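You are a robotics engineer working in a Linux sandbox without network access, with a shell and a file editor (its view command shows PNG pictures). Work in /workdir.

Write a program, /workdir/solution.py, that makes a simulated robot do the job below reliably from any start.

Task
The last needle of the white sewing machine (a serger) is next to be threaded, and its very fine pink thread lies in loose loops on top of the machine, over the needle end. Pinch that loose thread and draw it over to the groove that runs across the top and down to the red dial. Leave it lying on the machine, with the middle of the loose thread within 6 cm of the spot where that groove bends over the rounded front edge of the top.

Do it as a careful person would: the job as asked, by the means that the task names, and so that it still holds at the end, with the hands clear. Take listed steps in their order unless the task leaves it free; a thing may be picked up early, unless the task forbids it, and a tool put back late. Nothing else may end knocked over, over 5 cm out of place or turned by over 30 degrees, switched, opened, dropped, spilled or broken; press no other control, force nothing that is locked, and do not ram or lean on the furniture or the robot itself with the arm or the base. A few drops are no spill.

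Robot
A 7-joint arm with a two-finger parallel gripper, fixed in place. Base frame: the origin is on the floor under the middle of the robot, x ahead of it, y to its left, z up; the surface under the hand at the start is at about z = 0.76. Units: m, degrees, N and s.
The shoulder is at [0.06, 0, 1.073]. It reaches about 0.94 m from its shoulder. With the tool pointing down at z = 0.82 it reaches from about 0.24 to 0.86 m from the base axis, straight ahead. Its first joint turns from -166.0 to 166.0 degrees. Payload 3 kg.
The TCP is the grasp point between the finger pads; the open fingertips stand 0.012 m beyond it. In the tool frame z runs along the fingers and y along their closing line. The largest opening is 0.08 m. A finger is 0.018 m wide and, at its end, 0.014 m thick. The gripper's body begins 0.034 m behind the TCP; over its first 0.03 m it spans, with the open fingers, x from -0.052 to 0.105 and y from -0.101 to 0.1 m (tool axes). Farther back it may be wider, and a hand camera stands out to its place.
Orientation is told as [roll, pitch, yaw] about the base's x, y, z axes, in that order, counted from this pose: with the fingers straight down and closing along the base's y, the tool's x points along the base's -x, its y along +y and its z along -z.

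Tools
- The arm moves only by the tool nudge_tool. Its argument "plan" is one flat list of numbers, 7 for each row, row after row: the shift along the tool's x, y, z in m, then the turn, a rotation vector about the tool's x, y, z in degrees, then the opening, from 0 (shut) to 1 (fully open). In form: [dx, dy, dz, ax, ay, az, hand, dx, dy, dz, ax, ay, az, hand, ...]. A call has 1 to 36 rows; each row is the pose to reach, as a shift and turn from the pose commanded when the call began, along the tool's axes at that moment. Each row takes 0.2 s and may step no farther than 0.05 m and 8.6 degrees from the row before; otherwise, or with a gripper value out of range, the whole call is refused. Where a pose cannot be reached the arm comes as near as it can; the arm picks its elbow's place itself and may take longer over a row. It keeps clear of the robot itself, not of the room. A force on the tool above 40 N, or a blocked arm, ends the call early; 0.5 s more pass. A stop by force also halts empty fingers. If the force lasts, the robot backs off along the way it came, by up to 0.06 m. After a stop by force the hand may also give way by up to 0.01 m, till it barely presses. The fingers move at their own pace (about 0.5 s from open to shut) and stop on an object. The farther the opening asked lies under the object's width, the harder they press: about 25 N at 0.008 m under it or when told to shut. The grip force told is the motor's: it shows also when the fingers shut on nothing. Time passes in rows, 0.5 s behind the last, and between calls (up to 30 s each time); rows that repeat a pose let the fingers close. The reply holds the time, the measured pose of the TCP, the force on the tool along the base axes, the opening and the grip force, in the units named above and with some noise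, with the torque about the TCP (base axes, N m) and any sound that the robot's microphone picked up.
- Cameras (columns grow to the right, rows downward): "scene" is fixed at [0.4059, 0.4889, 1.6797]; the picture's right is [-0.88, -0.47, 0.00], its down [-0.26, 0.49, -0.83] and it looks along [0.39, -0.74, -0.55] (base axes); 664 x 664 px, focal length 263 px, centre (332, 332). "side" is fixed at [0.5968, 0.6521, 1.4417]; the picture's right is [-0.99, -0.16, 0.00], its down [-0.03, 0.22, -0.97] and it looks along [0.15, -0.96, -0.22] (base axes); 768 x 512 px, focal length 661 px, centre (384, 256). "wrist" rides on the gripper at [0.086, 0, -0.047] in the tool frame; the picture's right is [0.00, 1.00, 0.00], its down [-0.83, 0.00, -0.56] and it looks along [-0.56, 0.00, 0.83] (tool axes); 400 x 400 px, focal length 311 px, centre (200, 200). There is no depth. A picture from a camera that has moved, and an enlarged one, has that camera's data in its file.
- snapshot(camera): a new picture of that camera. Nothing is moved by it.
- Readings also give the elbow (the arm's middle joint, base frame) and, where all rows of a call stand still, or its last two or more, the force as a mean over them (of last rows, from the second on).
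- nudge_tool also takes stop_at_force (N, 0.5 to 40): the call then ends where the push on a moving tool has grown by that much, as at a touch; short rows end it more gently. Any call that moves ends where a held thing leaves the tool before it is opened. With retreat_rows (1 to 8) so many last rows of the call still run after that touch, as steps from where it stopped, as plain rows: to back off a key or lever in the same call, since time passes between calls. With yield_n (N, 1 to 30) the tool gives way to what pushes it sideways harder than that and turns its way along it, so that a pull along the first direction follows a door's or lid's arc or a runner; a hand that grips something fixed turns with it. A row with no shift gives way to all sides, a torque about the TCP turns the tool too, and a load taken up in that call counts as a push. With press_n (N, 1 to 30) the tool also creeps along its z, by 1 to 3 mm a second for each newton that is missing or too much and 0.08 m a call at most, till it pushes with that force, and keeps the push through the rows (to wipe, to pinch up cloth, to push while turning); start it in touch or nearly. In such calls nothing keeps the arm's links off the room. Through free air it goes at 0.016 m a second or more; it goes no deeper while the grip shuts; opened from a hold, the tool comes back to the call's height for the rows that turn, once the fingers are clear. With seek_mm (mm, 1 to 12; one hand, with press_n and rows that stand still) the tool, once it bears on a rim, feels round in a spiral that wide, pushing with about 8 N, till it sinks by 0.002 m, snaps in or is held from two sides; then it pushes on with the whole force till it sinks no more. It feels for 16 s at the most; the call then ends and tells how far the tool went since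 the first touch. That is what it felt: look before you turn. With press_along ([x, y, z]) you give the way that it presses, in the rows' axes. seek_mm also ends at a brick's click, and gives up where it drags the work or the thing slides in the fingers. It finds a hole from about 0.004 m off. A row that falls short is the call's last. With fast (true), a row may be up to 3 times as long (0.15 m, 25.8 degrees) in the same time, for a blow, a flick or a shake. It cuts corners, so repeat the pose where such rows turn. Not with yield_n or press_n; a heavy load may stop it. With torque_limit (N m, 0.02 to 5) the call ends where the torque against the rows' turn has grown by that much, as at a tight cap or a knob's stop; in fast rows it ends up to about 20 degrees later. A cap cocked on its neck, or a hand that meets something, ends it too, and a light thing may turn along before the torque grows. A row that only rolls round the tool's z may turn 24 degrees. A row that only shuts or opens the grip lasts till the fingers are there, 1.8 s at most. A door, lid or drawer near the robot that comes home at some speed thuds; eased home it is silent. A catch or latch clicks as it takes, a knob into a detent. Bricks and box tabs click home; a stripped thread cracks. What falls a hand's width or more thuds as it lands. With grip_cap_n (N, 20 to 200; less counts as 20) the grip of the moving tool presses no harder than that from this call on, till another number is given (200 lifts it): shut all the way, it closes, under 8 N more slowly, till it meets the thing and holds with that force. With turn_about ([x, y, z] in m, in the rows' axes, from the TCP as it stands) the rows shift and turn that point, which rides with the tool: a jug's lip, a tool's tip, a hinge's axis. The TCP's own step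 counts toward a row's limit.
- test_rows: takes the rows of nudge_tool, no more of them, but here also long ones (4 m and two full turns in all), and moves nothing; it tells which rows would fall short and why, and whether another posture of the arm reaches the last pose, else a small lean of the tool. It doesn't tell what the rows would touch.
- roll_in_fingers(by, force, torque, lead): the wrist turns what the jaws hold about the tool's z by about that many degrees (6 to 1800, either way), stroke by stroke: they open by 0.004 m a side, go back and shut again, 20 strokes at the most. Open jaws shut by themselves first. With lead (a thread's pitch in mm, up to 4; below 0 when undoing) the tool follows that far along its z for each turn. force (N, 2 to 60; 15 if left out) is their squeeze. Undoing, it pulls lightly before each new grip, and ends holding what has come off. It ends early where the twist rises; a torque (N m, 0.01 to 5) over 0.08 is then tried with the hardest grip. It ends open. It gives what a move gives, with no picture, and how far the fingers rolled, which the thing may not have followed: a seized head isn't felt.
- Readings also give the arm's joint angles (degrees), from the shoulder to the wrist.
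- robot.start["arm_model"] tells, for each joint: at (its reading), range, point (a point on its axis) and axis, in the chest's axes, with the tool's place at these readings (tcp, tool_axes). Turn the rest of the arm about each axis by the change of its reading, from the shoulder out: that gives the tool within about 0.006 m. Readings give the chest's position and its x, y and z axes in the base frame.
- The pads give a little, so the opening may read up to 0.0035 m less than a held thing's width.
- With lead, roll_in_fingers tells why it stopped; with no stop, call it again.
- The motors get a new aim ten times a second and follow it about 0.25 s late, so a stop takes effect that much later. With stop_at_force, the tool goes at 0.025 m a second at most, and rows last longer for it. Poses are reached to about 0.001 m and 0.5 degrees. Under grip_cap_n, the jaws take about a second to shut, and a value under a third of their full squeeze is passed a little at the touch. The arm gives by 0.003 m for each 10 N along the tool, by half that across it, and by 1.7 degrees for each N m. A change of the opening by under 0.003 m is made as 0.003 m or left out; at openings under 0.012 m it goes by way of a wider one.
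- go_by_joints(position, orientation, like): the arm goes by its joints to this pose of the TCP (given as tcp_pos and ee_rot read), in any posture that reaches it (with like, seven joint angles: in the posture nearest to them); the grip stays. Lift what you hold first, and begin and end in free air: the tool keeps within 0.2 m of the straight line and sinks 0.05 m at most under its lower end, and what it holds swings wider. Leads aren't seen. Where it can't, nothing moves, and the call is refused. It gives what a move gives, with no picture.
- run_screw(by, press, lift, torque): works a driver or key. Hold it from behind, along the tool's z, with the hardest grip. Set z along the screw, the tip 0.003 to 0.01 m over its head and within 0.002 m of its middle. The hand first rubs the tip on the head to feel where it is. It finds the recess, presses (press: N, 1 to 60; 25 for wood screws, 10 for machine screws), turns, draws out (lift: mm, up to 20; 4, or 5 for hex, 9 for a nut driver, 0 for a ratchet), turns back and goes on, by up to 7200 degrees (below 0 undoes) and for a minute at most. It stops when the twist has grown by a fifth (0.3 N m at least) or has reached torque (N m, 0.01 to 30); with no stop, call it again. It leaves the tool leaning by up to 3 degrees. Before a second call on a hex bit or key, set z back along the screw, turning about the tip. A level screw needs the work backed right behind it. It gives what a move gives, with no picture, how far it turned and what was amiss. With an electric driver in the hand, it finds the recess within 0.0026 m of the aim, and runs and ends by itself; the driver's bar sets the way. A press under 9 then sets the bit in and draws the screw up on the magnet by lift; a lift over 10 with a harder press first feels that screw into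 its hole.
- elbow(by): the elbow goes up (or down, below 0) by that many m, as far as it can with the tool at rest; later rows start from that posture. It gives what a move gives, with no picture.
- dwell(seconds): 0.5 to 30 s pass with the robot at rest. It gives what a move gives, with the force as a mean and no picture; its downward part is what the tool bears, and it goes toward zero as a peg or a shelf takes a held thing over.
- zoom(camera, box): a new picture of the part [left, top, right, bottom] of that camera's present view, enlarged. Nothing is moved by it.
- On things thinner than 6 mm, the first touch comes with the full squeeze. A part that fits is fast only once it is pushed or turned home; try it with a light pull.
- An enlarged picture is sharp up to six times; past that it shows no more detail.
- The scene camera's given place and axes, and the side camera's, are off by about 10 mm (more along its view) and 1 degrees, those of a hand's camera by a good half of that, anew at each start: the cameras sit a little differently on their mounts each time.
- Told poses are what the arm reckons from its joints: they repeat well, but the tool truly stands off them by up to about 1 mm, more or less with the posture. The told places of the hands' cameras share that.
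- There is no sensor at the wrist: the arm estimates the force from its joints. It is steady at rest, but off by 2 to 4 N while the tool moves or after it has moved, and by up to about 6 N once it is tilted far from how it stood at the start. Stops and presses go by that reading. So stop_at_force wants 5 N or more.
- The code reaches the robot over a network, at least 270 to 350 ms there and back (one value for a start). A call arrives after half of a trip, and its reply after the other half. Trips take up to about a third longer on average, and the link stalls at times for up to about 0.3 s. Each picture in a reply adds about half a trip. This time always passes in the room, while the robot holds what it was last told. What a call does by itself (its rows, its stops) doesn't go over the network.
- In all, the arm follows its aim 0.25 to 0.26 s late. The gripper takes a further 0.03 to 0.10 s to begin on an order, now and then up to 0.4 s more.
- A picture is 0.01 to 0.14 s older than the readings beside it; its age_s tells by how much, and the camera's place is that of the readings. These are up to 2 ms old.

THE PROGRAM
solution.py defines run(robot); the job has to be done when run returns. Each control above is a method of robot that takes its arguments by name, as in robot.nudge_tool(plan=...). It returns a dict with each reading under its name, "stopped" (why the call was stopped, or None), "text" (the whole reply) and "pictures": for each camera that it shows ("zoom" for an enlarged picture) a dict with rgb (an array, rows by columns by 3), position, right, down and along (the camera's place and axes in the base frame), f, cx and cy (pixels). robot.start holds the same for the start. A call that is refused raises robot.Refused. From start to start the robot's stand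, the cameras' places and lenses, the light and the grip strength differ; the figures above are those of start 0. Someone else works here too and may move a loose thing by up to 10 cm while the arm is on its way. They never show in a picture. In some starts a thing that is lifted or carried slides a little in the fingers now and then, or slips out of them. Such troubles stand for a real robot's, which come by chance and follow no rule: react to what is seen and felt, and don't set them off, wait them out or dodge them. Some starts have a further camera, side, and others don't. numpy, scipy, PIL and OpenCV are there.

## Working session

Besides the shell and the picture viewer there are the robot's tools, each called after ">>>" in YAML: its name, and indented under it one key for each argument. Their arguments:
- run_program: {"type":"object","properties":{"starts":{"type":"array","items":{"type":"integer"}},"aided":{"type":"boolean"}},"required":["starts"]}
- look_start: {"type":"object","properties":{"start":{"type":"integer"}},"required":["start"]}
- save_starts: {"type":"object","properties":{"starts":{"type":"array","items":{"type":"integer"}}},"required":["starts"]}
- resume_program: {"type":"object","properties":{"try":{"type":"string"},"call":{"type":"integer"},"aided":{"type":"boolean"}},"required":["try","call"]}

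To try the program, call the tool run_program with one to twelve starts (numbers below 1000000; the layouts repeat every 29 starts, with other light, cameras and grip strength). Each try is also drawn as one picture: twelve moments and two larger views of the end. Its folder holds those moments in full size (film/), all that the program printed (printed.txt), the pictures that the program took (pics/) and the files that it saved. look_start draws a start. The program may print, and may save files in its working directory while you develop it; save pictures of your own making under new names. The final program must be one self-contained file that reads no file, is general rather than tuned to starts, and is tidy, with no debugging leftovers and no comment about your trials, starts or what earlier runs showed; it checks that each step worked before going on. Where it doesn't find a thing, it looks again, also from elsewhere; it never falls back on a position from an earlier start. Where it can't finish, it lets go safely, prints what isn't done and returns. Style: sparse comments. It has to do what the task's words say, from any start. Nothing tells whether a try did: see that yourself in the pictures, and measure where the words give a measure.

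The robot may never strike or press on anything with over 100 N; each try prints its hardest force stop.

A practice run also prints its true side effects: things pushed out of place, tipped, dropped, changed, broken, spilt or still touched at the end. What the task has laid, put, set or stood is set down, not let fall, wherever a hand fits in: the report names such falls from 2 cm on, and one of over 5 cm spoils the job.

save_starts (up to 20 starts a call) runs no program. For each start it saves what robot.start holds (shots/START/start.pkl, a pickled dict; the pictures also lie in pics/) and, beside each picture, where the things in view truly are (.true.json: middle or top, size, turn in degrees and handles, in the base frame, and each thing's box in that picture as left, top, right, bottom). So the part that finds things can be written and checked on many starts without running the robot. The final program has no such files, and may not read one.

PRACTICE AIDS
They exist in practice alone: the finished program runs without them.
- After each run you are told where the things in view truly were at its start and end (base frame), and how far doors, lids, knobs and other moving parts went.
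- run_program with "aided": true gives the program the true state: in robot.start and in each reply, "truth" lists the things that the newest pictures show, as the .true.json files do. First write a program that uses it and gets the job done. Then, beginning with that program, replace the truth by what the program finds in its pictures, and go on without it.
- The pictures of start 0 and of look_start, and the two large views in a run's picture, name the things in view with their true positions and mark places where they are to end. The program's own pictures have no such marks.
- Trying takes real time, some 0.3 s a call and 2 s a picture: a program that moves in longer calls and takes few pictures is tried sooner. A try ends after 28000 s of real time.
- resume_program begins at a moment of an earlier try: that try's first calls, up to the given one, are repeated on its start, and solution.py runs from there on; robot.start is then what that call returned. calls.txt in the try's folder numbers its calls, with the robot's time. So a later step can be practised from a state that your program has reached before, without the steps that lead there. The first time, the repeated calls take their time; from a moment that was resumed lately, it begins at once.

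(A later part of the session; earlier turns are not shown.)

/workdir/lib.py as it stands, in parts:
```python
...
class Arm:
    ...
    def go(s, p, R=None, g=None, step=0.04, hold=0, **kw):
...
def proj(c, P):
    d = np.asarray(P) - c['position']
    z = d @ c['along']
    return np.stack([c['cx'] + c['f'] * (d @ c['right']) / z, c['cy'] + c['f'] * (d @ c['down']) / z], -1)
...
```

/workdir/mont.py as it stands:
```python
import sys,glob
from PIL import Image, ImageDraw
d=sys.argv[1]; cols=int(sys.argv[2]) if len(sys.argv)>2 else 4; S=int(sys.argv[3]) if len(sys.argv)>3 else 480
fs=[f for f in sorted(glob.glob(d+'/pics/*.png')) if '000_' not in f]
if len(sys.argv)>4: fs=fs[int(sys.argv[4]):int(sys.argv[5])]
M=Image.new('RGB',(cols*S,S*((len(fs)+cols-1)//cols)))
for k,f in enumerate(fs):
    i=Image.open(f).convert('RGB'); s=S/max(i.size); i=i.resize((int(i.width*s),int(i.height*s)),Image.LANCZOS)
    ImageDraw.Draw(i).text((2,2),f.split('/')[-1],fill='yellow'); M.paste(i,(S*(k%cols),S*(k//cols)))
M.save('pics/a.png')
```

>>> run_program:
  starts: [0,1,2,6,21,24]
  aided: true

```text
start 0: the program ran to its end; ended at 37 s after 25 calls; force stops 0; side effects: none; picture: runs/009_start0/film.png
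truly, at the start (base frame, m): pink thread middle [0.817, 0.005, 1.075]; serger middle [0.846, -0.102, 1.005], turned -90.0 degrees
truly, at the end (base frame, m): pink thread middle [0.807, -0.078, 1.075]; serger middle [0.846, -0.102, 1.005], turned -90.0 degrees; red tension dial middle [0.741, -0.072, 1.026], turned to -0.0 degrees (shut -60.0, open 60.0); green tension dial middle [0.741, -0.098, 1.026], turned to -0.0 degrees (shut -60.0, open 60.0); yellow tension dial middle [0.741, -0.125, 1.026], turned to -0.0 degrees (shut -60.0, open 60.0); mast thread middle [0.912, -0.088, 1.158]; blue tension dial middle [0.741, -0.151, 1.026], turned to -0.0 degrees (shut -60.0, open 60.0); mast thread middle [0.912, -0.133, 1.158]; needle air button middle [0.746, 0.06, 0.983], slid to -0.0 (shut 0.0, open 0.003); foot pressure dial middle [0.808, 0.107, 1.018], turned to 0.0 degrees (shut -60.0, open 60.0); mast thread middle [0.912, -0.179, 1.158]; mast thread middle [0.912, -0.225, 1.158]; feed thread middle [0.973, -0.09, 1.066]; feed thread middle [0.976, -0.155, 1.066]; presser foot middle [0.789, 0.014, 0.887], slid to -0.0001 (shut -0.001, open 0.005); feed dog middle [0.77, 0.015, 0.869], slid to 0.0 (shut -0.003, open 0.003)
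truly, parts that move: blue tension dial turns from -60 (shut) to 60 (open) degrees: -0 at the start, -0 to -0 on the way, -0 at the end; yellow tension dial turns from -60 (shut) to 60 (open) degrees: -0 at the start, -0 to -0 on the way, -0 at the end; green tension dial turns from -60 (shut) to 60 (open) degrees: -0 at the start, -0 to -0 on the way, -0 at the end; red tension dial turns from -60 (shut) to 60 (open) degrees: -0 at the start, -0 to -0 on the way, -0 at the end; needle air button slides from 0 (shut) to 3 (open) mm: -0 at the start, -0 to -0 on the way, -0 at the end; stitch width dial turns from -60 (shut) to 60 (open) degrees: 0 at the start, 0 to 0 on the way, 0 at the end; foot lever turns from -8 (shut) to 36 (open) degrees: -0 at the start, -0 to -0 on the way, -0 at the end; foot pressure dial turns from -60 (shut) to 60 (open) degrees: -0 at the start, -0 to -0 on the way, 0 at the end
go [ 0.62 -0.16  1.26] 1.9 [0.6203, -0.1597, 1.2603] [0.0, 0.1, 0.0] F [0.7, -2.4, 1.0] op 0.0801 0.2 None
   far1 [(array([0.817, 0.005, 1.075]), 1.078)]
go [ 0.715 -0.02   1.215] 4.7 [0.7149, -0.0196, 1.2151] [0.0, 0.0, 0.0] F [0.6, -2.0, 1.1] op 0.0801 0.0 None
   far2 [(array([0.817, 0.005, 1.075]), 1.078)]
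   top0 [(array([0.817, 0.005, 1.075]), 1.078)]
   top1 [(array([0.817, 0.005, 1.075]), 1.078)]
go [0.782 0.035 1.147] 10.4 [0.7823, 0.0353, 1.1477] [0.0, -0.1, -90.3] F [-0.7, -2.9, 0.7] op 0.0801 0.0 None
go [0.812 0.035 1.102] 11.8 [0.8121, 0.0354, 1.1027] [0.0, -0.1, -90.1] F [0.1, -0.4, 0.3] op 0.0801 0.0 None
   hover [(array([0.817, 0.005, 1.075]), 1.078)]
go [0.812 0.035 1.077] 15.6 [0.8125, 0.0352, 1.0868] [0.0, 0.0, -90.0] F [0.7, 0.0, 0.6] op 0.0801 0.1 stopped in row 12: the force on the tool changed by as much as was asked; the commanded pose now lies on the row's line, as far along as the tool got
go [0.8125 0.0352 1.0868] 18.5 [0.8122, 0.0349, 1.0868] [0.1, 0.0, -90.0] F [1.6, -0.4, 4.8] op 0.0003 25.1 None
   shut [(array([0.816, 0.005, 1.075]), 1.078)]
go [0.808  0.     1.1148] 21.7 [0.8084, -0.001, 1.1128] [0.1, -0.1, -90.1] F [1.5, 0.2, -1.3] op 0.0003 25.1 None
   lift [(array([ 0.813, -0.018,  1.085]), 1.103)]
go [ 0.805  -0.065   1.1148] 25.4 [0.8053, -0.059, 1.1123] [-0.2, -0.3, -44.6] F [0.7, 2.5, 0.6] op 0.0 20.2 None
   carry [(array([ 0.813, -0.062,  1.084]), 1.101)]
go [ 0.798  -0.09    1.0948] 28.8 [0.7979, -0.0906, 1.0917] [0.0, 0.1, -35.3] F [0.9, 0.6, 1.0] op 0.0 20.7 None
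   low [(array([ 0.81 , -0.075,  1.076]), 1.081)]
go [ 0.798  -0.09    1.0948] 31.1 [0.798, -0.0897, 1.0917] [0.0, 0.1, -35.0] F [0.1, -0.1, 0.4] op 0.0241 0.1 None
go [ 0.788  -0.09    1.1448] 33.2 [0.788, -0.0902, 1.1417] [0.0, 0.1, -35.1] F [-0.3, -1.3, -0.8] op 0.0241 0.2 None
go [ 0.715 -0.02   1.215] 35.3 [0.715, -0.0195, 1.2122] [-0.1, -0.2, 0.1] F [0.1, -1.0, 1.6] op 0.0798 0.1 None
   end0 [(array([ 0.807, -0.078,  1.075]), 1.078)]
   end1 [(array([ 0.807, -0.078,  1.075]), 1.078)]

start 1: the program ran to its end; ended at 41 s after 25 calls; force stops 0; side effects: none; picture: runs/009_start1/film.png
truly, at the start (base frame, m): pink thread middle [0.767, 0.105, 1.075]; serger middle [0.796, -0.002, 1.005], turned -90.0 degrees
truly, at the end (base frame, m): pink thread middle [0.755, 0.035, 1.075]; serger middle [0.796, -0.002, 1.005], turned -90.0 degrees; red tension dial middle [0.691, 0.028, 1.026], turned to -0.0 degrees (shut -60.0, open 60.0); green tension dial middle [0.691, 0.002, 1.026], turned to -0.0 degrees (shut -60.0, open 60.0); yellow tension dial middle [0.691, -0.025, 1.026], turned to -0.0 degrees (shut -60.0, open 60.0); mast thread middle [0.862, 0.012, 1.158]; blue tension dial middle [0.691, -0.051, 1.026], turned to -0.0 degrees (shut -60.0, open 60.0); mast thread middle [0.862, -0.033, 1.158]; needle air button middle [0.696, 0.16, 0.983], slid to -0.0 (shut 0.0, open 0.003); foot pressure dial middle [0.758, 0.207, 1.018], turned to -0.0 degrees (shut -60.0, open 60.0); mast thread middle [0.862, -0.079, 1.158]; mast thread middle [0.862, -0.125, 1.158]; feed thread middle [0.923, 0.01, 1.066]; feed thread middle [0.926, -0.055, 1.066]; presser foot middle [0.739, 0.114, 0.887], slid to -0.0001 (shut -0.001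, open 0.005); feed dog middle [0.72, 0.115, 0.869], slid to 0.0 (shut -0.003, open 0.003)
truly, parts that move: blue tension dial turns from -60 (shut) to 60 (open) degrees: -0 at the start, -0 to -0 on the way, -0 at the end; yellow tension dial turns from -60 (shut) to 60 (open) degrees: -0 at the start, -0 to -0 on the way, -0 at the end; green tension dial turns from -60 (shut) to 60 (open) degrees: -0 at the start, -0 to -0 on the way, -0 at the end; red tension dial turns from -60 (shut) to 60 (open) degrees: -0 at the start, -0 to -0 on the way, -0 at the end; needle air button slides from 0 (shut) to 3 (open) mm: -0 at the start, -0 to -0 on the way, -0 at the end; foot lever turns from -8 (shut) to 36 (open) degrees: -0 at the start, -0 to -0 on the way, -0 at the end; foot pressure dial turns from -60 (shut) to 60 (open) degrees: -0 at the start, -0 to -0 on the way, -0 at the end; stitch width dial turns from -60 (shut) to 60 (open) degrees: 0 at the start, 0 to 0 on the way, 0 at the end
go [ 0.57 -0.06  1.26] 2.4 [0.5696, -0.0608, 1.2598] [0.1, 0.1, 0.0] F [-0.1, -1.0, -1.0] op 0.0799 0.0 None
   far1 [(array([0.817, 0.005, 1.075]), 1.078)]
go [0.665 0.08  1.215] 5.2 [0.6646, 0.0806, 1.2148] [0.0, 0.0, 0.0] F [0.5, 0.2, -1.5] op 0.0799 0.0 None
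   far2 [(array([0.817, 0.005, 1.075]), 1.078)]
   top0 [(array([0.817, 0.005, 1.075]), 1.078)]
   top1 [(array([0.817, 0.005, 1.075]), 1.078)]
go [0.732 0.135 1.147] 10.9 [0.732, 0.1347, 1.147] [-0.2, 0.2, -90.1] F [1.0, -1.2, -1.6] op 0.0799 0.1 None
go [0.762 0.135 1.102] 12.4 [0.7618, 0.135, 1.1029] [-0.2, 0.3, -89.8] F [0.5, -0.5, -0.9] op 0.0799 0.1 None
   hover [(array([0.817, 0.005, 1.075]), 1.078)]
go [0.762 0.135 1.077] 16.0 [0.7621, 0.1352, 1.0867] [0.1, 0.2, -89.8] F [0.9, -0.4, -0.5] op 0.0799 0.1 stopped in row 11: the force on the tool changed by as much as was asked; the commanded pose now lies on the row's line, as far along as the tool got
go [0.7621 0.1352 1.0867] 22.7 [0.7623, 0.1352, 1.0868] [0.0, 0.2, -89.8] F [0.2, 0.0, 4.8] op 0.001 10.6 None
   shut [(array([0.816, 0.006, 1.075]), 1.078)]
go [0.758  0.1    1.1148] 25.9 [0.7574, 0.0991, 1.1129] [-0.2, 0.1, -89.9] F [1.0, -0.2, -1.4] op 0.0007 8.9 None
   lift [(array([ 0.816, -0.013,  1.082]), 1.101)]
go [0.755  0.035  1.1148] 29.5 [0.755, 0.0351, 1.1125] [0.0, 0.2, -45.2] F [0.7, -1.4, -1.0] op 0.0005 9.6 None
   carry [(array([ 0.812, -0.05 ,  1.081]), 1.101)]
go [0.748  0.01   1.0948] 32.8 [0.748, 0.0098, 1.0922] [0.1, 0.2, -35.2] F [0.7, 0.3, -0.3] op 0.0005 8.9 None
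   low [(array([ 0.808, -0.061,  1.076]), 1.081)]
go [0.748  0.01   1.0948] 35.0 [0.7481, 0.0101, 1.0923] [0.1, 0.2, -35.2] F [0.6, 0.3, -0.2] op 0.0235 0.1 None
go [0.738  0.01   1.1448] 37.0 [0.7375, 0.0096, 1.1429] [0.1, 0.2, -35.2] F [1.2, -0.4, -1.0] op 0.0235 0.1 None
go [0.665 0.08  1.215] 39.1 [0.6642, 0.0803, 1.2128] [0.2, 0.0, 0.2] F [1.7, 0.5, -1.7] op 0.0797 0.1 None
   end0 [(array([ 0.805, -0.065,  1.075]), 1.078)]
   end1 [(array([ 0.805, -0.065,  1.075]), 1.078)]

start 2: the program ran to its end; ended at 35 s after 25 calls; force stops 0; side effects: none; picture: runs/009_start2/film.png
truly, at the start (base frame, m): pink thread middle [0.767, 0.055, 1.075]; serger middle [0.796, -0.052, 1.005], turned -90.0 degrees
truly, at the end (base frame, m): pink thread middle [0.753, -0.022, 1.075]; serger middle [0.796, -0.052, 1.005], turned -90.0 degrees; red tension dial middle [0.691, -0.022, 1.026], turned to 0.0 degrees (shut -60.0, open 60.0); green tension dial middle [0.691, -0.048, 1.026], turned to 0.0 degrees (shut -60.0, open 60.0); yellow tension dial middle [0.691, -0.075, 1.026], turned to 0.0 degrees (shut -60.0, open 60.0); mast thread middle [0.862, -0.038, 1.158]; blue tension dial middle [0.691, -0.101, 1.026], turned to 0.0 degrees (shut -60.0, open 60.0); mast thread middle [0.862, -0.083, 1.158]; needle air button middle [0.696, 0.11, 0.983], slid to -0.0 (shut 0.0, open 0.003); foot pressure dial middle [0.758, 0.157, 1.018], turned to -0.0 degrees (shut -60.0, open 60.0); mast thread middle [0.862, -0.129, 1.158]; mast thread middle [0.862, -0.175, 1.158]; feed thread middle [0.923, -0.04, 1.066]; feed thread middle [0.926, -0.105, 1.066]; presser foot middle [0.739, 0.064, 0.887], slid to -0.0001 (shut -0.001, open 0.005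); feed dog middle [0.72, 0.065, 0.869], slid to 0.0 (shut -0.003, open 0.003)
truly, parts that move: blue tension dial turns from -60 (shut) to 60 (open) degrees: -0 at the start, -0 to -0 on the way, 0 at the end; yellow tension dial turns from -60 (shut) to 60 (open) degrees: -0 at the start, -0 to -0 on the way, 0 at the end; green tension dial turns from -60 (shut) to 60 (open) degrees: -0 at the start, -0 to -0 on the way, 0 at the end; red tension dial turns from -60 (shut) to 60 (open) degrees: -0 at the start, -0 to -0 on the way, 0 at the end; needle air button slides from 0 (shut) to 3 (open) mm: -0 at the start, -0 to -0 on the way, -0 at the end; stitch width dial turns from -60 (shut) to 60 (open) degrees: 0 at the start, 0 to 0 on the way, 0 at the end; foot lever turns from -8 (shut) to 36 (open) degrees: -0 at the start, -0 to -0 on the way, -0 at the end; foot pressure dial turns from -60 (shut) to 60 (open) degrees: -0 at the start, -0 to -0 on the way, -0 at the end
go [ 0.57 -0.11  1.26] 2.3 [0.5702, -0.1092, 1.2596] [0.1, -0.1, -0.1] F [1.2, -0.3, -0.5] op 0.0801 0.1 None
   far1 [(array([0.817, 0.005, 1.075]), 1.078)]
go [0.665 0.03  1.215] 4.8 [0.6659, 0.0297, 1.2146] [0.1, -0.1, -0.1] F [0.1, -2.0, 0.2] op 0.0801 0.0 None
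   far2 [(array([0.817, 0.005, 1.075]), 1.078)]
   top0 [(array([0.817, 0.005, 1.075]), 1.078)]
   top1 [(array([0.817, 0.005, 1.075]), 1.078)]
go [0.732 0.085 1.147] 10.2 [0.7321, 0.0847, 1.1469] [-0.2, 0.1, -90.0] F [0.8, -1.2, -1.4] op 0.0801 0.1 None
go [0.762 0.085 1.102] 11.6 [0.763, 0.0843, 1.1021] [-0.2, 0.1, -90.1] F [1.3, -0.6, 0.0] op 0.0801 0.0 None
   hover [(array([0.817, 0.005, 1.075]), 1.078)]
go [0.762 0.085 1.077] 15.1 [0.7626, 0.0845, 1.0873] [0.2, 0.1, -90.1] F [0.0, -2.3, -0.2] op 0.0801 0.0 stopped in row 11: the force on the tool changed by as much as was asked; the commanded pose now lies on the row's line, as far along as the tool got
go [0.7626 0.0845 1.0873] 17.8 [0.7625, 0.0845, 1.0873] [0.3, 0.1, -90.1] F [0.3, -1.5, 4.5] op 0.0 30.5 None
   shut [(array([0.812, 0.015, 1.075]), 1.081)]
go [0.758  0.05   1.1153] 20.6 [0.758, 0.0499, 1.1133] [0.2, 0.2, -90.1] F [0.8, -0.6, 0.5] op 0.0 30.5 None
   lift [(array([ 0.808, -0.008,  1.085]), 1.101)]
go [ 0.755  -0.015   1.1153] 24.1 [0.7551, -0.0151, 1.1133] [0.1, 0.1, -44.9] F [1.4, 0.1, -1.8] op 0.0 31.1 None
   carry [(array([ 0.807, -0.053,  1.084]), 1.101)]
go [ 0.748  -0.04    1.0953] 27.2 [0.7482, -0.04, 1.0929] [0.1, 0.2, -35.0] F [-0.5, -0.7, 1.0] op 0.0 31.0 None
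   low [(array([ 0.803, -0.067,  1.076]), 1.081)]
go [ 0.748  -0.04    1.0953] 29.3 [0.7477, -0.0398, 1.0928] [0.1, 0.1, -35.1] F [-0.4, -1.1, -0.6] op 0.024 0.1 None
go [ 0.738  -0.04    1.1453] 31.3 [0.7379, -0.0399, 1.1429] [0.1, 0.1, -35.0] F [-0.3, -0.9, -0.4] op 0.024 0.0 None
go [0.665 0.03  1.215] 33.3 [0.6649, 0.0302, 1.2132] [-0.2, -0.1, 0.0] F [0.6, 0.1, -0.2] op 0.0797 0.1 None
   end0 [(array([ 0.803, -0.072,  1.075]), 1.078)]
   end1 [(array([ 0.803, -0.072,  1.075]), 1.078)]

start 6: the program ran to its end; ended at 38 s after 25 calls; force stops 0; side effects: none; picture: runs/009_start6/film.png
truly, at the start (base frame, m): pink thread middle [0.817, 0.005, 1.075]; serger middle [0.845, -0.102, 1.005], turned -90.0 degrees
truly, at the end (base frame, m): pink thread middle [0.815, 0.004, 1.075]; serger middle [0.845, -0.102, 1.005], turned -90.0 degrees; red tension dial middle [0.741, -0.072, 1.026], turned to -0.0 degrees (shut -60.0, open 60.0); green tension dial middle [0.741, -0.099, 1.026], turned to -0.0 degrees (shut -60.0, open 60.0); yellow tension dial middle [0.741, -0.125, 1.026], turned to -0.0 degrees (shut -60.0, open 60.0); mast thread middle [0.912, -0.088, 1.158]; blue tension dial middle [0.741, -0.151, 1.026], turned to -0.0 degrees (shut -60.0, open 60.0); mast thread middle [0.912, -0.134, 1.158]; needle air button middle [0.746, 0.06, 0.983], slid to -0.0 (shut 0.0, open 0.003); foot pressure dial middle [0.808, 0.107, 1.018], turned to -0.0 degrees (shut -60.0, open 60.0); mast thread middle [0.912, -0.179, 1.158]; mast thread middle [0.912, -0.225, 1.158]; feed thread middle [0.973, -0.09, 1.066]; feed thread middle [0.976, -0.155, 1.066]; presser foot middle [0.789, 0.014, 0.887], slid to -0.0001 (shut -0.001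, open 0.005); feed dog middle [0.77, 0.015, 0.869], slid to 0.0 (shut -0.003, open 0.003)
truly, parts that move: blue tension dial turns from -60 (shut) to 60 (open) degrees: -0 at the start, -0 to -0 on the way, -0 at the end; yellow tension dial turns from -60 (shut) to 60 (open) degrees: -0 at the start, -0 to -0 on the way, -0 at the end; green tension dial turns from -60 (shut) to 60 (open) degrees: -0 at the start, -0 to -0 on the way, -0 at the end; red tension dial turns from -60 (shut) to 60 (open) degrees: -0 at the start, -0 to -0 on the way, -0 at the end; needle air button slides from 0 (shut) to 3 (open) mm: -0 at the start, -0 to -0 on the way, -0 at the end; stitch width dial turns from -60 (shut) to 60 (open) degrees: 0 at the start, 0 to 0 on the way, 0 at the end; foot lever turns from -8 (shut) to 36 (open) degrees: -0 at the start, -0 to -0 on the way, -0 at the end; foot pressure dial turns from -60 (shut) to 60 (open) degrees: -0 at the start, -0 to -0 on the way, -0 at the end
go [ 0.619 -0.16   1.26 ] 2.6 [0.6194, -0.16, 1.2607] [0.0, 0.1, -0.1] F [-0.3, -0.9, 0.7] op 0.08 0.0 None
   far1 [(array([0.818, 0.005, 1.075]), 1.078)]
go [ 0.714 -0.02   1.215] 5.4 [0.7143, -0.02, 1.2151] [0.0, 0.0, 0.0] F [-0.2, -1.3, -0.4] op 0.08 0.1 None
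   far2 [(array([0.818, 0.005, 1.075]), 1.078)]
   top0 [(array([0.818, 0.005, 1.075]), 1.078)]
   top1 [(array([0.818, 0.005, 1.075]), 1.078)]
go [0.781 0.035 1.147] 11.1 [0.7811, 0.0345, 1.1473] [-0.2, -0.2, -90.2] F [0.5, -0.7, -1.1] op 0.08 0.1 None
go [0.811 0.035 1.102] 12.7 [0.8118, 0.0346, 1.1031] [-0.1, -0.1, -90.0] F [0.7, -0.5, 1.1] op 0.08 0.0 None
   hover [(array([0.818, 0.005, 1.075]), 1.078)]
go [0.811 0.035 1.077] 16.5 [0.8116, 0.0344, 1.0867] [0.3, -0.1, -90.0] F [0.8, -1.0, 0.4] op 0.08 0.0 stopped in row 12: the force on the tool changed by as much as was asked; the commanded pose now lies on the row's line, as far along as the tool got
go [0.8116 0.0344 1.0867] 19.3 [0.8113, 0.0343, 1.087] [0.2, 0.0, -90.0] F [0.1, -0.3, 3.6] op 0.0 14.8 None
   shut [(array([0.817, 0.005, 1.075]), 1.078)]
go [0.807 0.    1.115] 22.5 [0.8071, 0.0007, 1.1126] [0.2, 0.0, -90.0] F [0.4, -1.0, -0.7] op 0.0 15.1 None
   lift [(array([0.816, 0.004, 1.075]), 1.078)]
go [ 0.804 -0.065  1.115] 26.1 [0.8044, -0.0646, 1.1125] [0.2, 0.0, -45.2] F [1.0, -1.6, -0.4] op 0.0 14.7 None
   carry [(array([0.816, 0.004, 1.075]), 1.078)]
go [ 0.797 -0.09   1.095] 29.4 [0.797, -0.0897, 1.0926] [0.1, 0.2, -35.2] F [0.0, 0.0, 1.0] op 0.0 15.0 None
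   low [(array([0.816, 0.004, 1.075]), 1.078)]
go [ 0.797 -0.09   1.095] 31.7 [0.7969, -0.0896, 1.0927] [0.1, 0.2, -35.3] F [0.1, -0.2, 1.1] op 0.024 0.0 None
go [ 0.787 -0.09   1.145] 33.8 [0.7872, -0.0895, 1.1425] [0.1, 0.2, -35.3] F [0.2, -0.5, -0.1] op 0.024 0.1 None
go [ 0.714 -0.02   1.215] 36.0 [0.7136, -0.0194, 1.2126] [-0.2, -0.2, 0.0] F [0.0, -1.8, -0.9] op 0.08 0.1 None
   end0 [(array([0.816, 0.004, 1.075]), 1.078)]
   end1 [(array([0.816, 0.004, 1.075]), 1.078)]

start 21: the program ran to its end; ended at 40 s after 25 calls; force stops 0; side effects: none; picture: runs/009_start21/film.png
truly, at the start (base frame, m): pink thread middle [0.767, 0.105, 1.075]; serger middle [0.796, -0.002, 1.005], turned -90.0 degrees
truly, at the end (base frame, m): pink thread middle [0.766, 0.024, 1.075]; serger middle [0.796, -0.002, 1.005], turned -90.0 degrees; red tension dial middle [0.691, 0.028, 1.026], turned to -0.0 degrees (shut -60.0, open 60.0); green tension dial middle [0.691, 0.001, 1.026], turned to -0.0 degrees (shut -60.0, open 60.0); yellow tension dial middle [0.691, -0.025, 1.026], turned to -0.0 degrees (shut -60.0, open 60.0); mast thread middle [0.862, 0.012, 1.158]; blue tension dial middle [0.691, -0.051, 1.026], turned to -0.0 degrees (shut -60.0, open 60.0); mast thread middle [0.862, -0.034, 1.158]; needle air button middle [0.696, 0.16, 0.983], slid to -0.0 (shut 0.0, open 0.003); foot pressure dial middle [0.758, 0.207, 1.018], turned to 0.0 degrees (shut -60.0, open 60.0); mast thread middle [0.862, -0.079, 1.158]; mast thread middle [0.862, -0.125, 1.158]; feed thread middle [0.923, 0.01, 1.066]; feed thread middle [0.926, -0.055, 1.066]; presser foot middle [0.739, 0.114, 0.887], slid to -0.0001 (shut -0.001, open 0.005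); feed dog middle [0.72, 0.115, 0.869], slid to 0.0 (shut -0.003, open 0.003)
truly, parts that move: blue tension dial turns from -60 (shut) to 60 (open) degrees: -0 at the start, -0 to -0 on the way, -0 at the end; yellow tension dial turns from -60 (shut) to 60 (open) degrees: -0 at the start, -0 to -0 on the way, -0 at the end; green tension dial turns from -60 (shut) to 60 (open) degrees: -0 at the start, -0 to -0 on the way, -0 at the end; red tension dial turns from -60 (shut) to 60 (open) degrees: -0 at the start, -0 to -0 on the way, -0 at the end; needle air button slides from 0 (shut) to 3 (open) mm: -0 at the start, -0 to -0 on the way, -0 at the end; stitch width dial turns from -60 (shut) to 60 (open) degrees: 0 at the start, 0 to 0 on the way, 0 at the end; foot lever turns from -8 (shut) to 36 (open) degrees: -0 at the start, -0 to -0 on the way, -0 at the end; foot pressure dial turns from -60 (shut) to 60 (open) degrees: -0 at the start, -0 to -0 on the way, 0 at the end
go [ 0.57 -0.06  1.26] 2.4 [0.5705, -0.0601, 1.2604] [0.1, 0.1, 0.0] F [0.3, -0.4, 2.1] op 0.08 0.0 None
   far1 [(array([0.817, 0.005, 1.075]), 1.078)]
go [0.665 0.08  1.215] 5.1 [0.6649, 0.08, 1.2141] [0.0, 0.1, 0.0] F [-0.1, -0.1, 0.5] op 0.08 0.2 None
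   far2 [(array([0.817, 0.005, 1.075]), 1.078)]
   top0 [(array([0.817, 0.005, 1.075]), 1.078)]
   top1 [(array([0.817, 0.005, 1.075]), 1.078)]
go [0.732 0.135 1.147] 11.0 [0.7319, 0.1349, 1.1469] [-0.1, 0.1, -90.2] F [-0.2, 0.6, -0.9] op 0.08 0.1 None
go [0.762 0.135 1.102] 12.5 [0.7619, 0.1348, 1.1022] [-0.1, 0.1, -90.0] F [1.7, -0.1, 0.7] op 0.08 0.0 None
   hover [(array([0.817, 0.005, 1.075]), 1.078)]
go [0.762 0.135 1.077] 16.3 [0.7623, 0.1346, 1.0866] [0.0, 0.1, -90.0] F [-0.1, 1.0, -1.2] op 0.08 0.1 stopped in row 12: the force on the tool changed by as much as was asked; the commanded pose now lies on the row's line, as far along as the tool got
go [0.7623 0.1346 1.0866] 19.0 [0.7622, 0.1347, 1.0866] [0.0, 0.1, -90.0] F [-1.1, 1.1, 4.7] op 0.0 20.0 None
   shut [(array([0.819, 0.006, 1.075]), 1.078)]
go [0.758  0.1    1.1146] 22.9 [0.7578, 0.1007, 1.1116] [0.0, 0.1, -90.0] F [0.4, 0.0, 0.1] op 0.0 19.8 None
   lift [(array([ 0.813, -0.017,  1.083]), 1.1)]
go [0.755  0.035  1.1146] 27.4 [0.7547, 0.0356, 1.1122] [0.0, 0.3, -45.1] F [0.8, 0.7, 0.5] op 0.0 19.6 None
   carry [(array([ 0.812, -0.057,  1.083]), 1.101)]
go [0.748  0.01   1.0946] 30.7 [0.7482, 0.0109, 1.0922] [0.0, -0.2, -34.8] F [1.0, -0.6, 0.4] op 0.0 20.0 None
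   low [(array([ 0.81 , -0.07 ,  1.076]), 1.081)]
go [0.748  0.01   1.0946] 33.0 [0.7478, 0.0109, 1.092] [0.0, -0.2, -34.9] F [-0.6, -0.1, 0.6] op 0.024 0.1 None
go [0.738  0.01   1.1446] 35.2 [0.7376, 0.0111, 1.142] [0.0, -0.2, -34.9] F [-0.1, 0.2, -0.7] op 0.024 0.0 None
go [0.665 0.08  1.215] 38.1 [0.6647, 0.0804, 1.2123] [0.0, -0.2, -0.2] F [0.7, 0.7, 0.6] op 0.08 0.1 None
   end0 [(array([ 0.816, -0.076,  1.075]), 1.078)]
   end1 [(array([ 0.816, -0.076,  1.075]), 1.078)]

start 24: the program ran to its end; ended at 37 s after 25 calls; force stops 0; side effects: left thread is still touched; picture: runs/009_start24/film.png
truly, at the start (base frame, m): pink thread middle [0.767, 0.055, 1.075]; serger middle [0.796, -0.052, 1.005], turned -90.0 degrees; blue tension dial middle [0.691, -0.101, 1.026], turned to -0.0 degrees (shut -60.0, open 60.0); yellow tension dial middle [0.691, -0.075, 1.026], turned to -0.0 degrees (shut -60.0, open 60.0); green tension dial middle [0.691, -0.048, 1.026], turned to -0.0 degrees (shut -60.0, open 60.0)
truly, at the end (base frame, m): pink thread middle [0.689, -0.011, 1.049]; serger middle [0.796, -0.052, 1.005], turned -90.0 degrees; red tension dial middle [0.691, -0.022, 1.026], turned to -0.0 degrees (shut -60.0, open 60.0); green tension dial middle [0.691, -0.048, 1.026], turned to -0.0 degrees (shut -60.0, open 60.0); yellow tension dial middle [0.691, -0.075, 1.026], turned to -0.0 degrees (shut -60.0, open 60.0); mast thread middle [0.862, -0.038, 1.158]; blue tension dial middle [0.691, -0.101, 1.026], turned to -0.0 degrees (shut -60.0, open 60.0); mast thread middle [0.862, -0.083, 1.158]; needle air button middle [0.696, 0.11, 0.983], slid to -0.0 (shut 0.0, open 0.003); foot pressure dial middle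 [0.758, 0.157, 1.018], turned to -0.0 degrees (shut -60.0, open 60.0); mast thread middle [0.862, -0.129, 1.158]; mast thread middle [0.862, -0.175, 1.158]; feed thread middle [0.923, -0.04, 1.066]; feed thread middle [0.926, -0.105, 1.066]; presser foot middle [0.739, 0.064, 0.887], slid to -0.0001 (shut -0.001, open 0.005); feed dog middle [0.72, 0.065, 0.869], slid to 0.0 (shut -0.003, open 0.003)
truly, parts that move: blue tension dial turns from -60 (shut) to 60 (open) degrees: -0 at the start, -0 to -0 on the way, -0 at the end; yellow tension dial turns from -60 (shut) to 60 (open) degrees: -0 at the start, -0 to -0 on the way, -0 at the end; green tension dial turns from -60 (shut) to 60 (open) degrees: -0 at the start, -0 to -0 on the way, -0 at the end; red tension dial turns from -60 (shut) to 60 (open) degrees: -0 at the start, -0 to -0 on the way, -0 at the end; needle air button slides from 0 (shut) to 3 (open) mm: -0 at the start, -0 to -0 on the way, -0 at the end; stitch width dial turns from -60 (shut) to 60 (open) degrees: 0 at the start, 0 to 0 on the way, 0 at the end; foot lever turns from -8 (shut) to 36 (open) degrees: -0 at the start, -0 to -0 on the way, -0 at the end; foot pressure dial turns from -60 (shut) to 60 (open) degrees: -0 at the start, -0 to -0 on the way, -0 at the end
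go [ 0.57 -0.11  1.26] 1.7 [0.5699, -0.1099, 1.2601] [-0.1, 0.1, 0.0] F [-1.0, 0.2, 0.4] op 0.0801 0.0 None
   far1 [(array([0.817, 0.005, 1.075]), 1.078)]
go [0.665 0.03  1.215] 4.4 [0.6654, 0.0295, 1.2147] [0.0, 0.0, 0.0] F [-1.5, 0.1, -0.5] op 0.0801 0.0 None
   far2 [(array([0.817, 0.005, 1.075]), 1.078)]
   top0 [(array([0.817, 0.005, 1.075]), 1.078)]
   top1 [(array([0.817, 0.005, 1.075]), 1.078)]
go [0.732 0.085 1.147] 10.2 [0.7322, 0.0848, 1.1475] [-0.1, -0.1, -90.0] F [-0.5, -0.9, -0.7] op 0.0801 0.0 None
go [0.762 0.085 1.102] 11.8 [0.7627, 0.0848, 1.1018] [-0.1, -0.1, -89.8] F [-1.1, -1.3, -1.1] op 0.0801 0.0 None
   hover [(array([0.817, 0.005, 1.075]), 1.078)]
go [0.762 0.085 1.077] 15.7 [0.7626, 0.0846, 1.0864] [0.2, 0.0, -89.8] F [-1.0, -1.2, -1.0] op 0.0801 0.2 stopped in row 12: the force on the tool changed by as much as was asked; the commanded pose now lies on the row's line, as far along as the tool got
go [0.7626 0.0846 1.0864] 18.7 [0.7619, 0.085, 1.087] [0.3, 0.0, -89.8] F [-1.7, -1.0, 4.0] op 0.0 23.9 None
   shut [(array([0.814, 0.009, 1.075]), 1.078)]
go [0.758 0.05  1.115] 21.8 [0.7584, 0.05, 1.113] [0.2, 0.0, -89.8] F [-1.8, -1.1, 1.4] op 0.0 24.3 None
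   lift [(array([ 0.812, -0.013,  1.084]), 1.102)]
go [ 0.755 -0.015  1.115] 25.4 [0.7552, -0.0148, 1.1123] [0.2, 0.1, -45.1] F [-1.3, 0.6, -0.8] op 0.0 23.5 None
   carry [(array([ 0.811, -0.06 ,  1.084]), 1.102)]
go [ 0.748 -0.04   1.095] 28.5 [0.7481, -0.0403, 1.0931] [0.2, 0.2, -35.0] F [-1.3, -0.5, 0.3] op 0.0 24.1 None
   low [(array([ 0.808, -0.075,  1.076]), 1.083)]
go [ 0.748 -0.04   1.095] 30.7 [0.7483, -0.0403, 1.0929] [0.2, 0.1, -35.1] F [-1.3, -0.6, 0.2] op 0.0239 0.0 None
go [ 0.738 -0.04   1.145] 32.9 [0.7384, -0.0397, 1.1429] [0.2, 0.1, -35.1] F [-1.0, -1.3, -0.3] op 0.0239 0.0 None
go [0.665 0.03  1.215] 34.9 [0.6654, 0.03, 1.2129] [-0.2, -0.2, 0.1] F [-0.4, -0.6, 1.2] op 0.0798 0.0 None
   end0 [(array([ 0.739, -0.061,  1.049]), 1.201)]
   end1 [(array([ 0.739, -0.061,  1.049]), 1.201)]
```

```bash
cd /workdir; python3 - <<'E'
import pickle, numpy as np, cv2
rows=[]
for s in (6,24,1):
    o=pickle.load(open(f'runs/009_start{s}/out.pkl','rb'))
    rows.append(np.hstack([list(o[k]['pictures'].values())[0]['rgb'] for k in ('hover','shut','lift','low','end')]))
cv2.imwrite('pics/a.png',np.vstack(rows)[...,::-1])
E
```

```text
(no output)
```

View /workdir/pics/a.png

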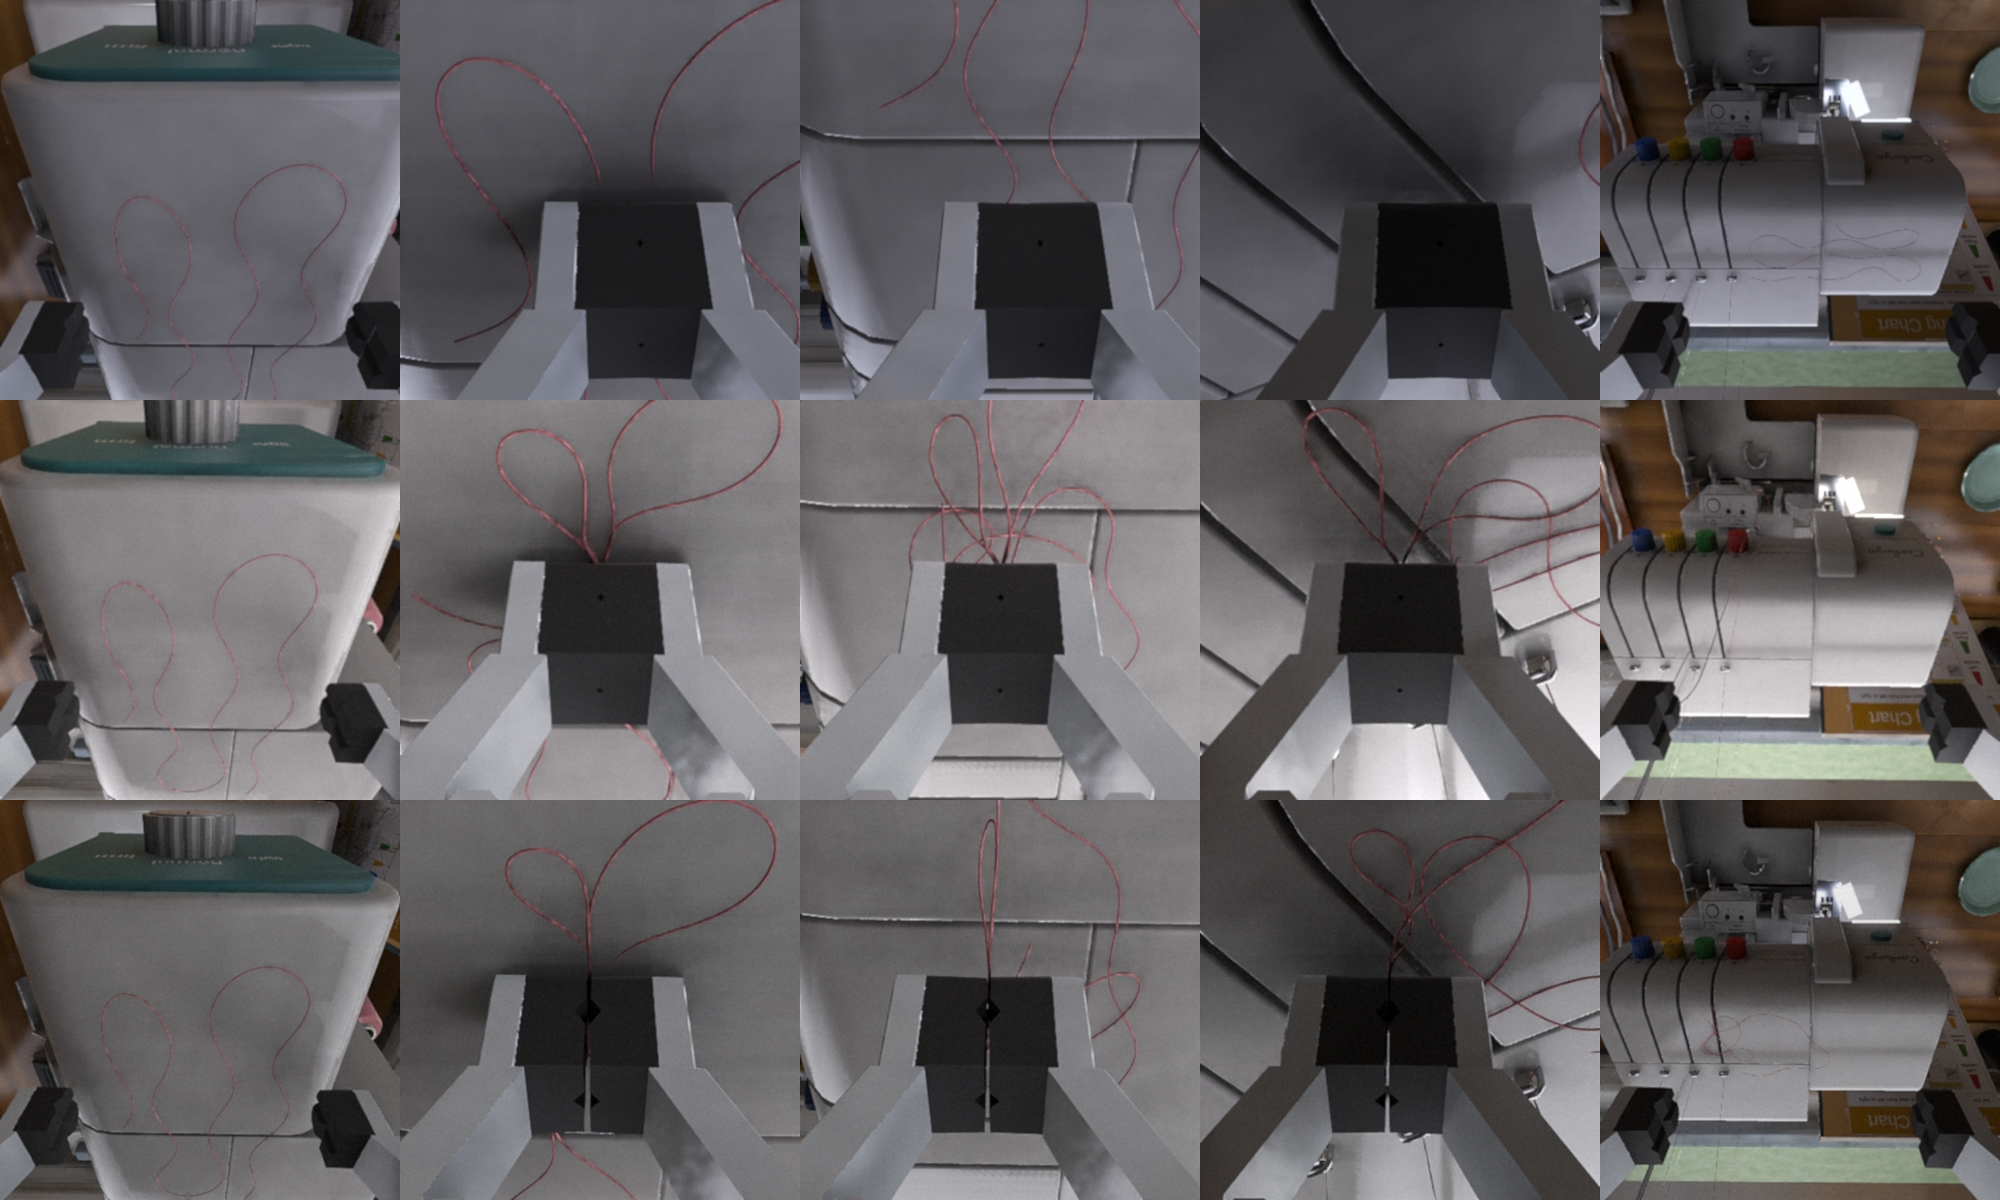

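```bash
cd /workdir; cat runs/009_start24/calls.txt | tr '\n' ';'; cat > e7.py <<'E'
def run(robot):
    a = Arm(robot); a.g = 0.3
    SIDE = robot.snapshot(camera='side')['pictures']['side']
    def snaps():
        u, v = proj(SIDE, a.p - [0, 0, 0.02])
        robot.zoom(camera='side', box=[int(u - 45), int(v - 30), int(u + 45), int(v + 30)])
        r = robot.zoom(camera='wrist', box=[100, 200, 300, 400])
        print([(t['centre'], t['top_z']) for t in r['truth'] if t['name'] == 'pink thread'])
    snaps()
    a.go(a.p + [0, 0, 0.02], step=0.01)
    snaps()
    a.go(a.p, g=0.7, hold=1)
    snaps()
    a.go(a.p + [0, 0, 0.015], g=0.3, hold=1)
    snaps()
E
cat lib.py e7.py > solution.py
```

```text
1 1.7 s nudge_tool;2 2.1 s zoom;3 4.4 s nudge_tool;4 4.8 s zoom;5 5.4 s snapshot;6 5.9 s zoom;7 6.5 s zoom;8 10.2 s nudge_tool;9 11.8 s nudge_tool;10 12.2 s zoom;11 15.7 s nudge_tool;12 18.7 s nudge_tool;13 19.1 s zoom;14 21.8 s nudge_tool;15 22.2 s zoom;16 25.4 s nudge_tool;17 25.7 s zoom;18 28.5 s nudge_tool;19 28.9 s zoom;20 30.7 s nudge_tool;21 32.9 s nudge_tool;22 34.9 s nudge_tool;23 35.4 s snapshot;24 35.9 s zoom;25 36.4 s zoom;
```

>>> resume_program:
  try: "runs/009_start24"
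  call: 20
  aided: true

```text
start 24: the program ran to its end; ended at 40 s after 12 calls; force stops 0; side effects: left thread is still touched; picture: runs/010_start24/film.png
truly, at the start (base frame, m): pink thread middle [0.767, 0.055, 1.075]; serger middle [0.796, -0.052, 1.005], turned -90.0 degrees; blue tension dial middle [0.691, -0.101, 1.026], turned to -0.0 degrees (shut -60.0, open 60.0); yellow tension dial middle [0.691, -0.075, 1.026], turned to -0.0 degrees (shut -60.0, open 60.0); green tension dial middle [0.691, -0.048, 1.026], turned to -0.0 degrees (shut -60.0, open 60.0)
truly, at the end (base frame, m): pink thread middle [0.758, -0.028, 1.078]; serger middle [0.796, -0.052, 1.005], turned -90.0 degrees; green tension dial middle [0.691, -0.048, 1.026], turned to -0.0 degrees (shut -60.0, open 60.0); red tension dial middle [0.691, -0.022, 1.026], turned to -0.0 degrees (shut -60.0, open 60.0); yellow tension dial middle [0.691, -0.075, 1.026], turned to -0.0 degrees (shut -60.0, open 60.0); mast thread middle [0.862, -0.083, 1.158]; blue tension dial middle [0.691, -0.101, 1.026], turned to -0.0 degrees (shut -60.0, open 60.0); mast thread middle [0.862, -0.129, 1.158]; mast thread middle [0.862, -0.175, 1.158]; feed thread middle [0.923, -0.04, 1.066]; feed thread middle [0.926, -0.105, 1.066]; foot pressure dial middle [0.758, 0.157, 1.018], turned to -0.0 degrees (shut -60.0, open 60.0); feed thread middle [0.923, -0.17, 1.066]; looper fine-tuning knob middle [0.749, -0.035, 0.878], turned to -0.0 degrees (shut -90.0, open 50.0); stitch length dial middle [0.766, -0.137, 0.89], turned to 0.0 degrees (shut -60.0, open 60.0); presser foot middle [0.739, 0.064, 0.887], slid to -0.0001 (shut -0.001, open 0.005)
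truly, parts that move: blue tension dial turns from -60 (shut) to 60 (open) degrees: -0 at the start, -0 to -0 on the way, -0 at the end; yellow tension dial turns from -60 (shut) to 60 (open) degrees: -0 at the start, -0 to -0 on the way, -0 at the end; green tension dial turns from -60 (shut) to 60 (open) degrees: -0 at the start, -0 to -0 on the way, -0 at the end; red tension dial turns from -60 (shut) to 60 (open) degrees: -0 at the start, -0 to -0 on the way, -0 at the end; needle air button slides from 0 (shut) to 3 (open) mm: -0 at the start, -0 to -0 on the way, -0 at the end; stitch width dial turns from -60 (shut) to 60 (open) degrees: 0 at the start, 0 to 0 on the way, 0 at the end; foot lever turns from -8 (shut) to 36 (open) degrees: -0 at the start, -0.8 to -0 on the way, -0.8 at the end; foot pressure dial turns from -60 (shut) to 60 (open) degrees: -0 at the start, -0 to -0 on the way, -0 at the end
[([0.758, -0.027, 1.075], 1.081)]
go [ 0.7481 -0.0405  1.1128] 33.9 [0.7483, -0.0404, 1.1129] [0.2, 0.1, -35.0] F [-0.9, 0.1, -0.2] op 0.0239 0.1 None
[([0.758, -0.028, 1.076], 1.101)]
go [ 0.7481 -0.0405  1.1128] 36.5 [0.7482, -0.0404, 1.1126] [0.2, 0.1, -35.0] F [-0.9, 0.0, -0.1] op 0.0559 0.1 None
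[([0.757, -0.03, 1.077], 1.1)]
go [ 0.7481 -0.0405  1.1278] 38.8 [0.7478, -0.0397, 1.1278] [0.2, 0.1, -35.1] F [-1.0, -0.4, -0.1] op 0.0239 0.1 None
[([0.758, -0.028, 1.078], 1.116)]
```

```bash
cd /workdir; python3 mont.py runs/010_start24 4 480 1 9
```

```text
(no output)
```

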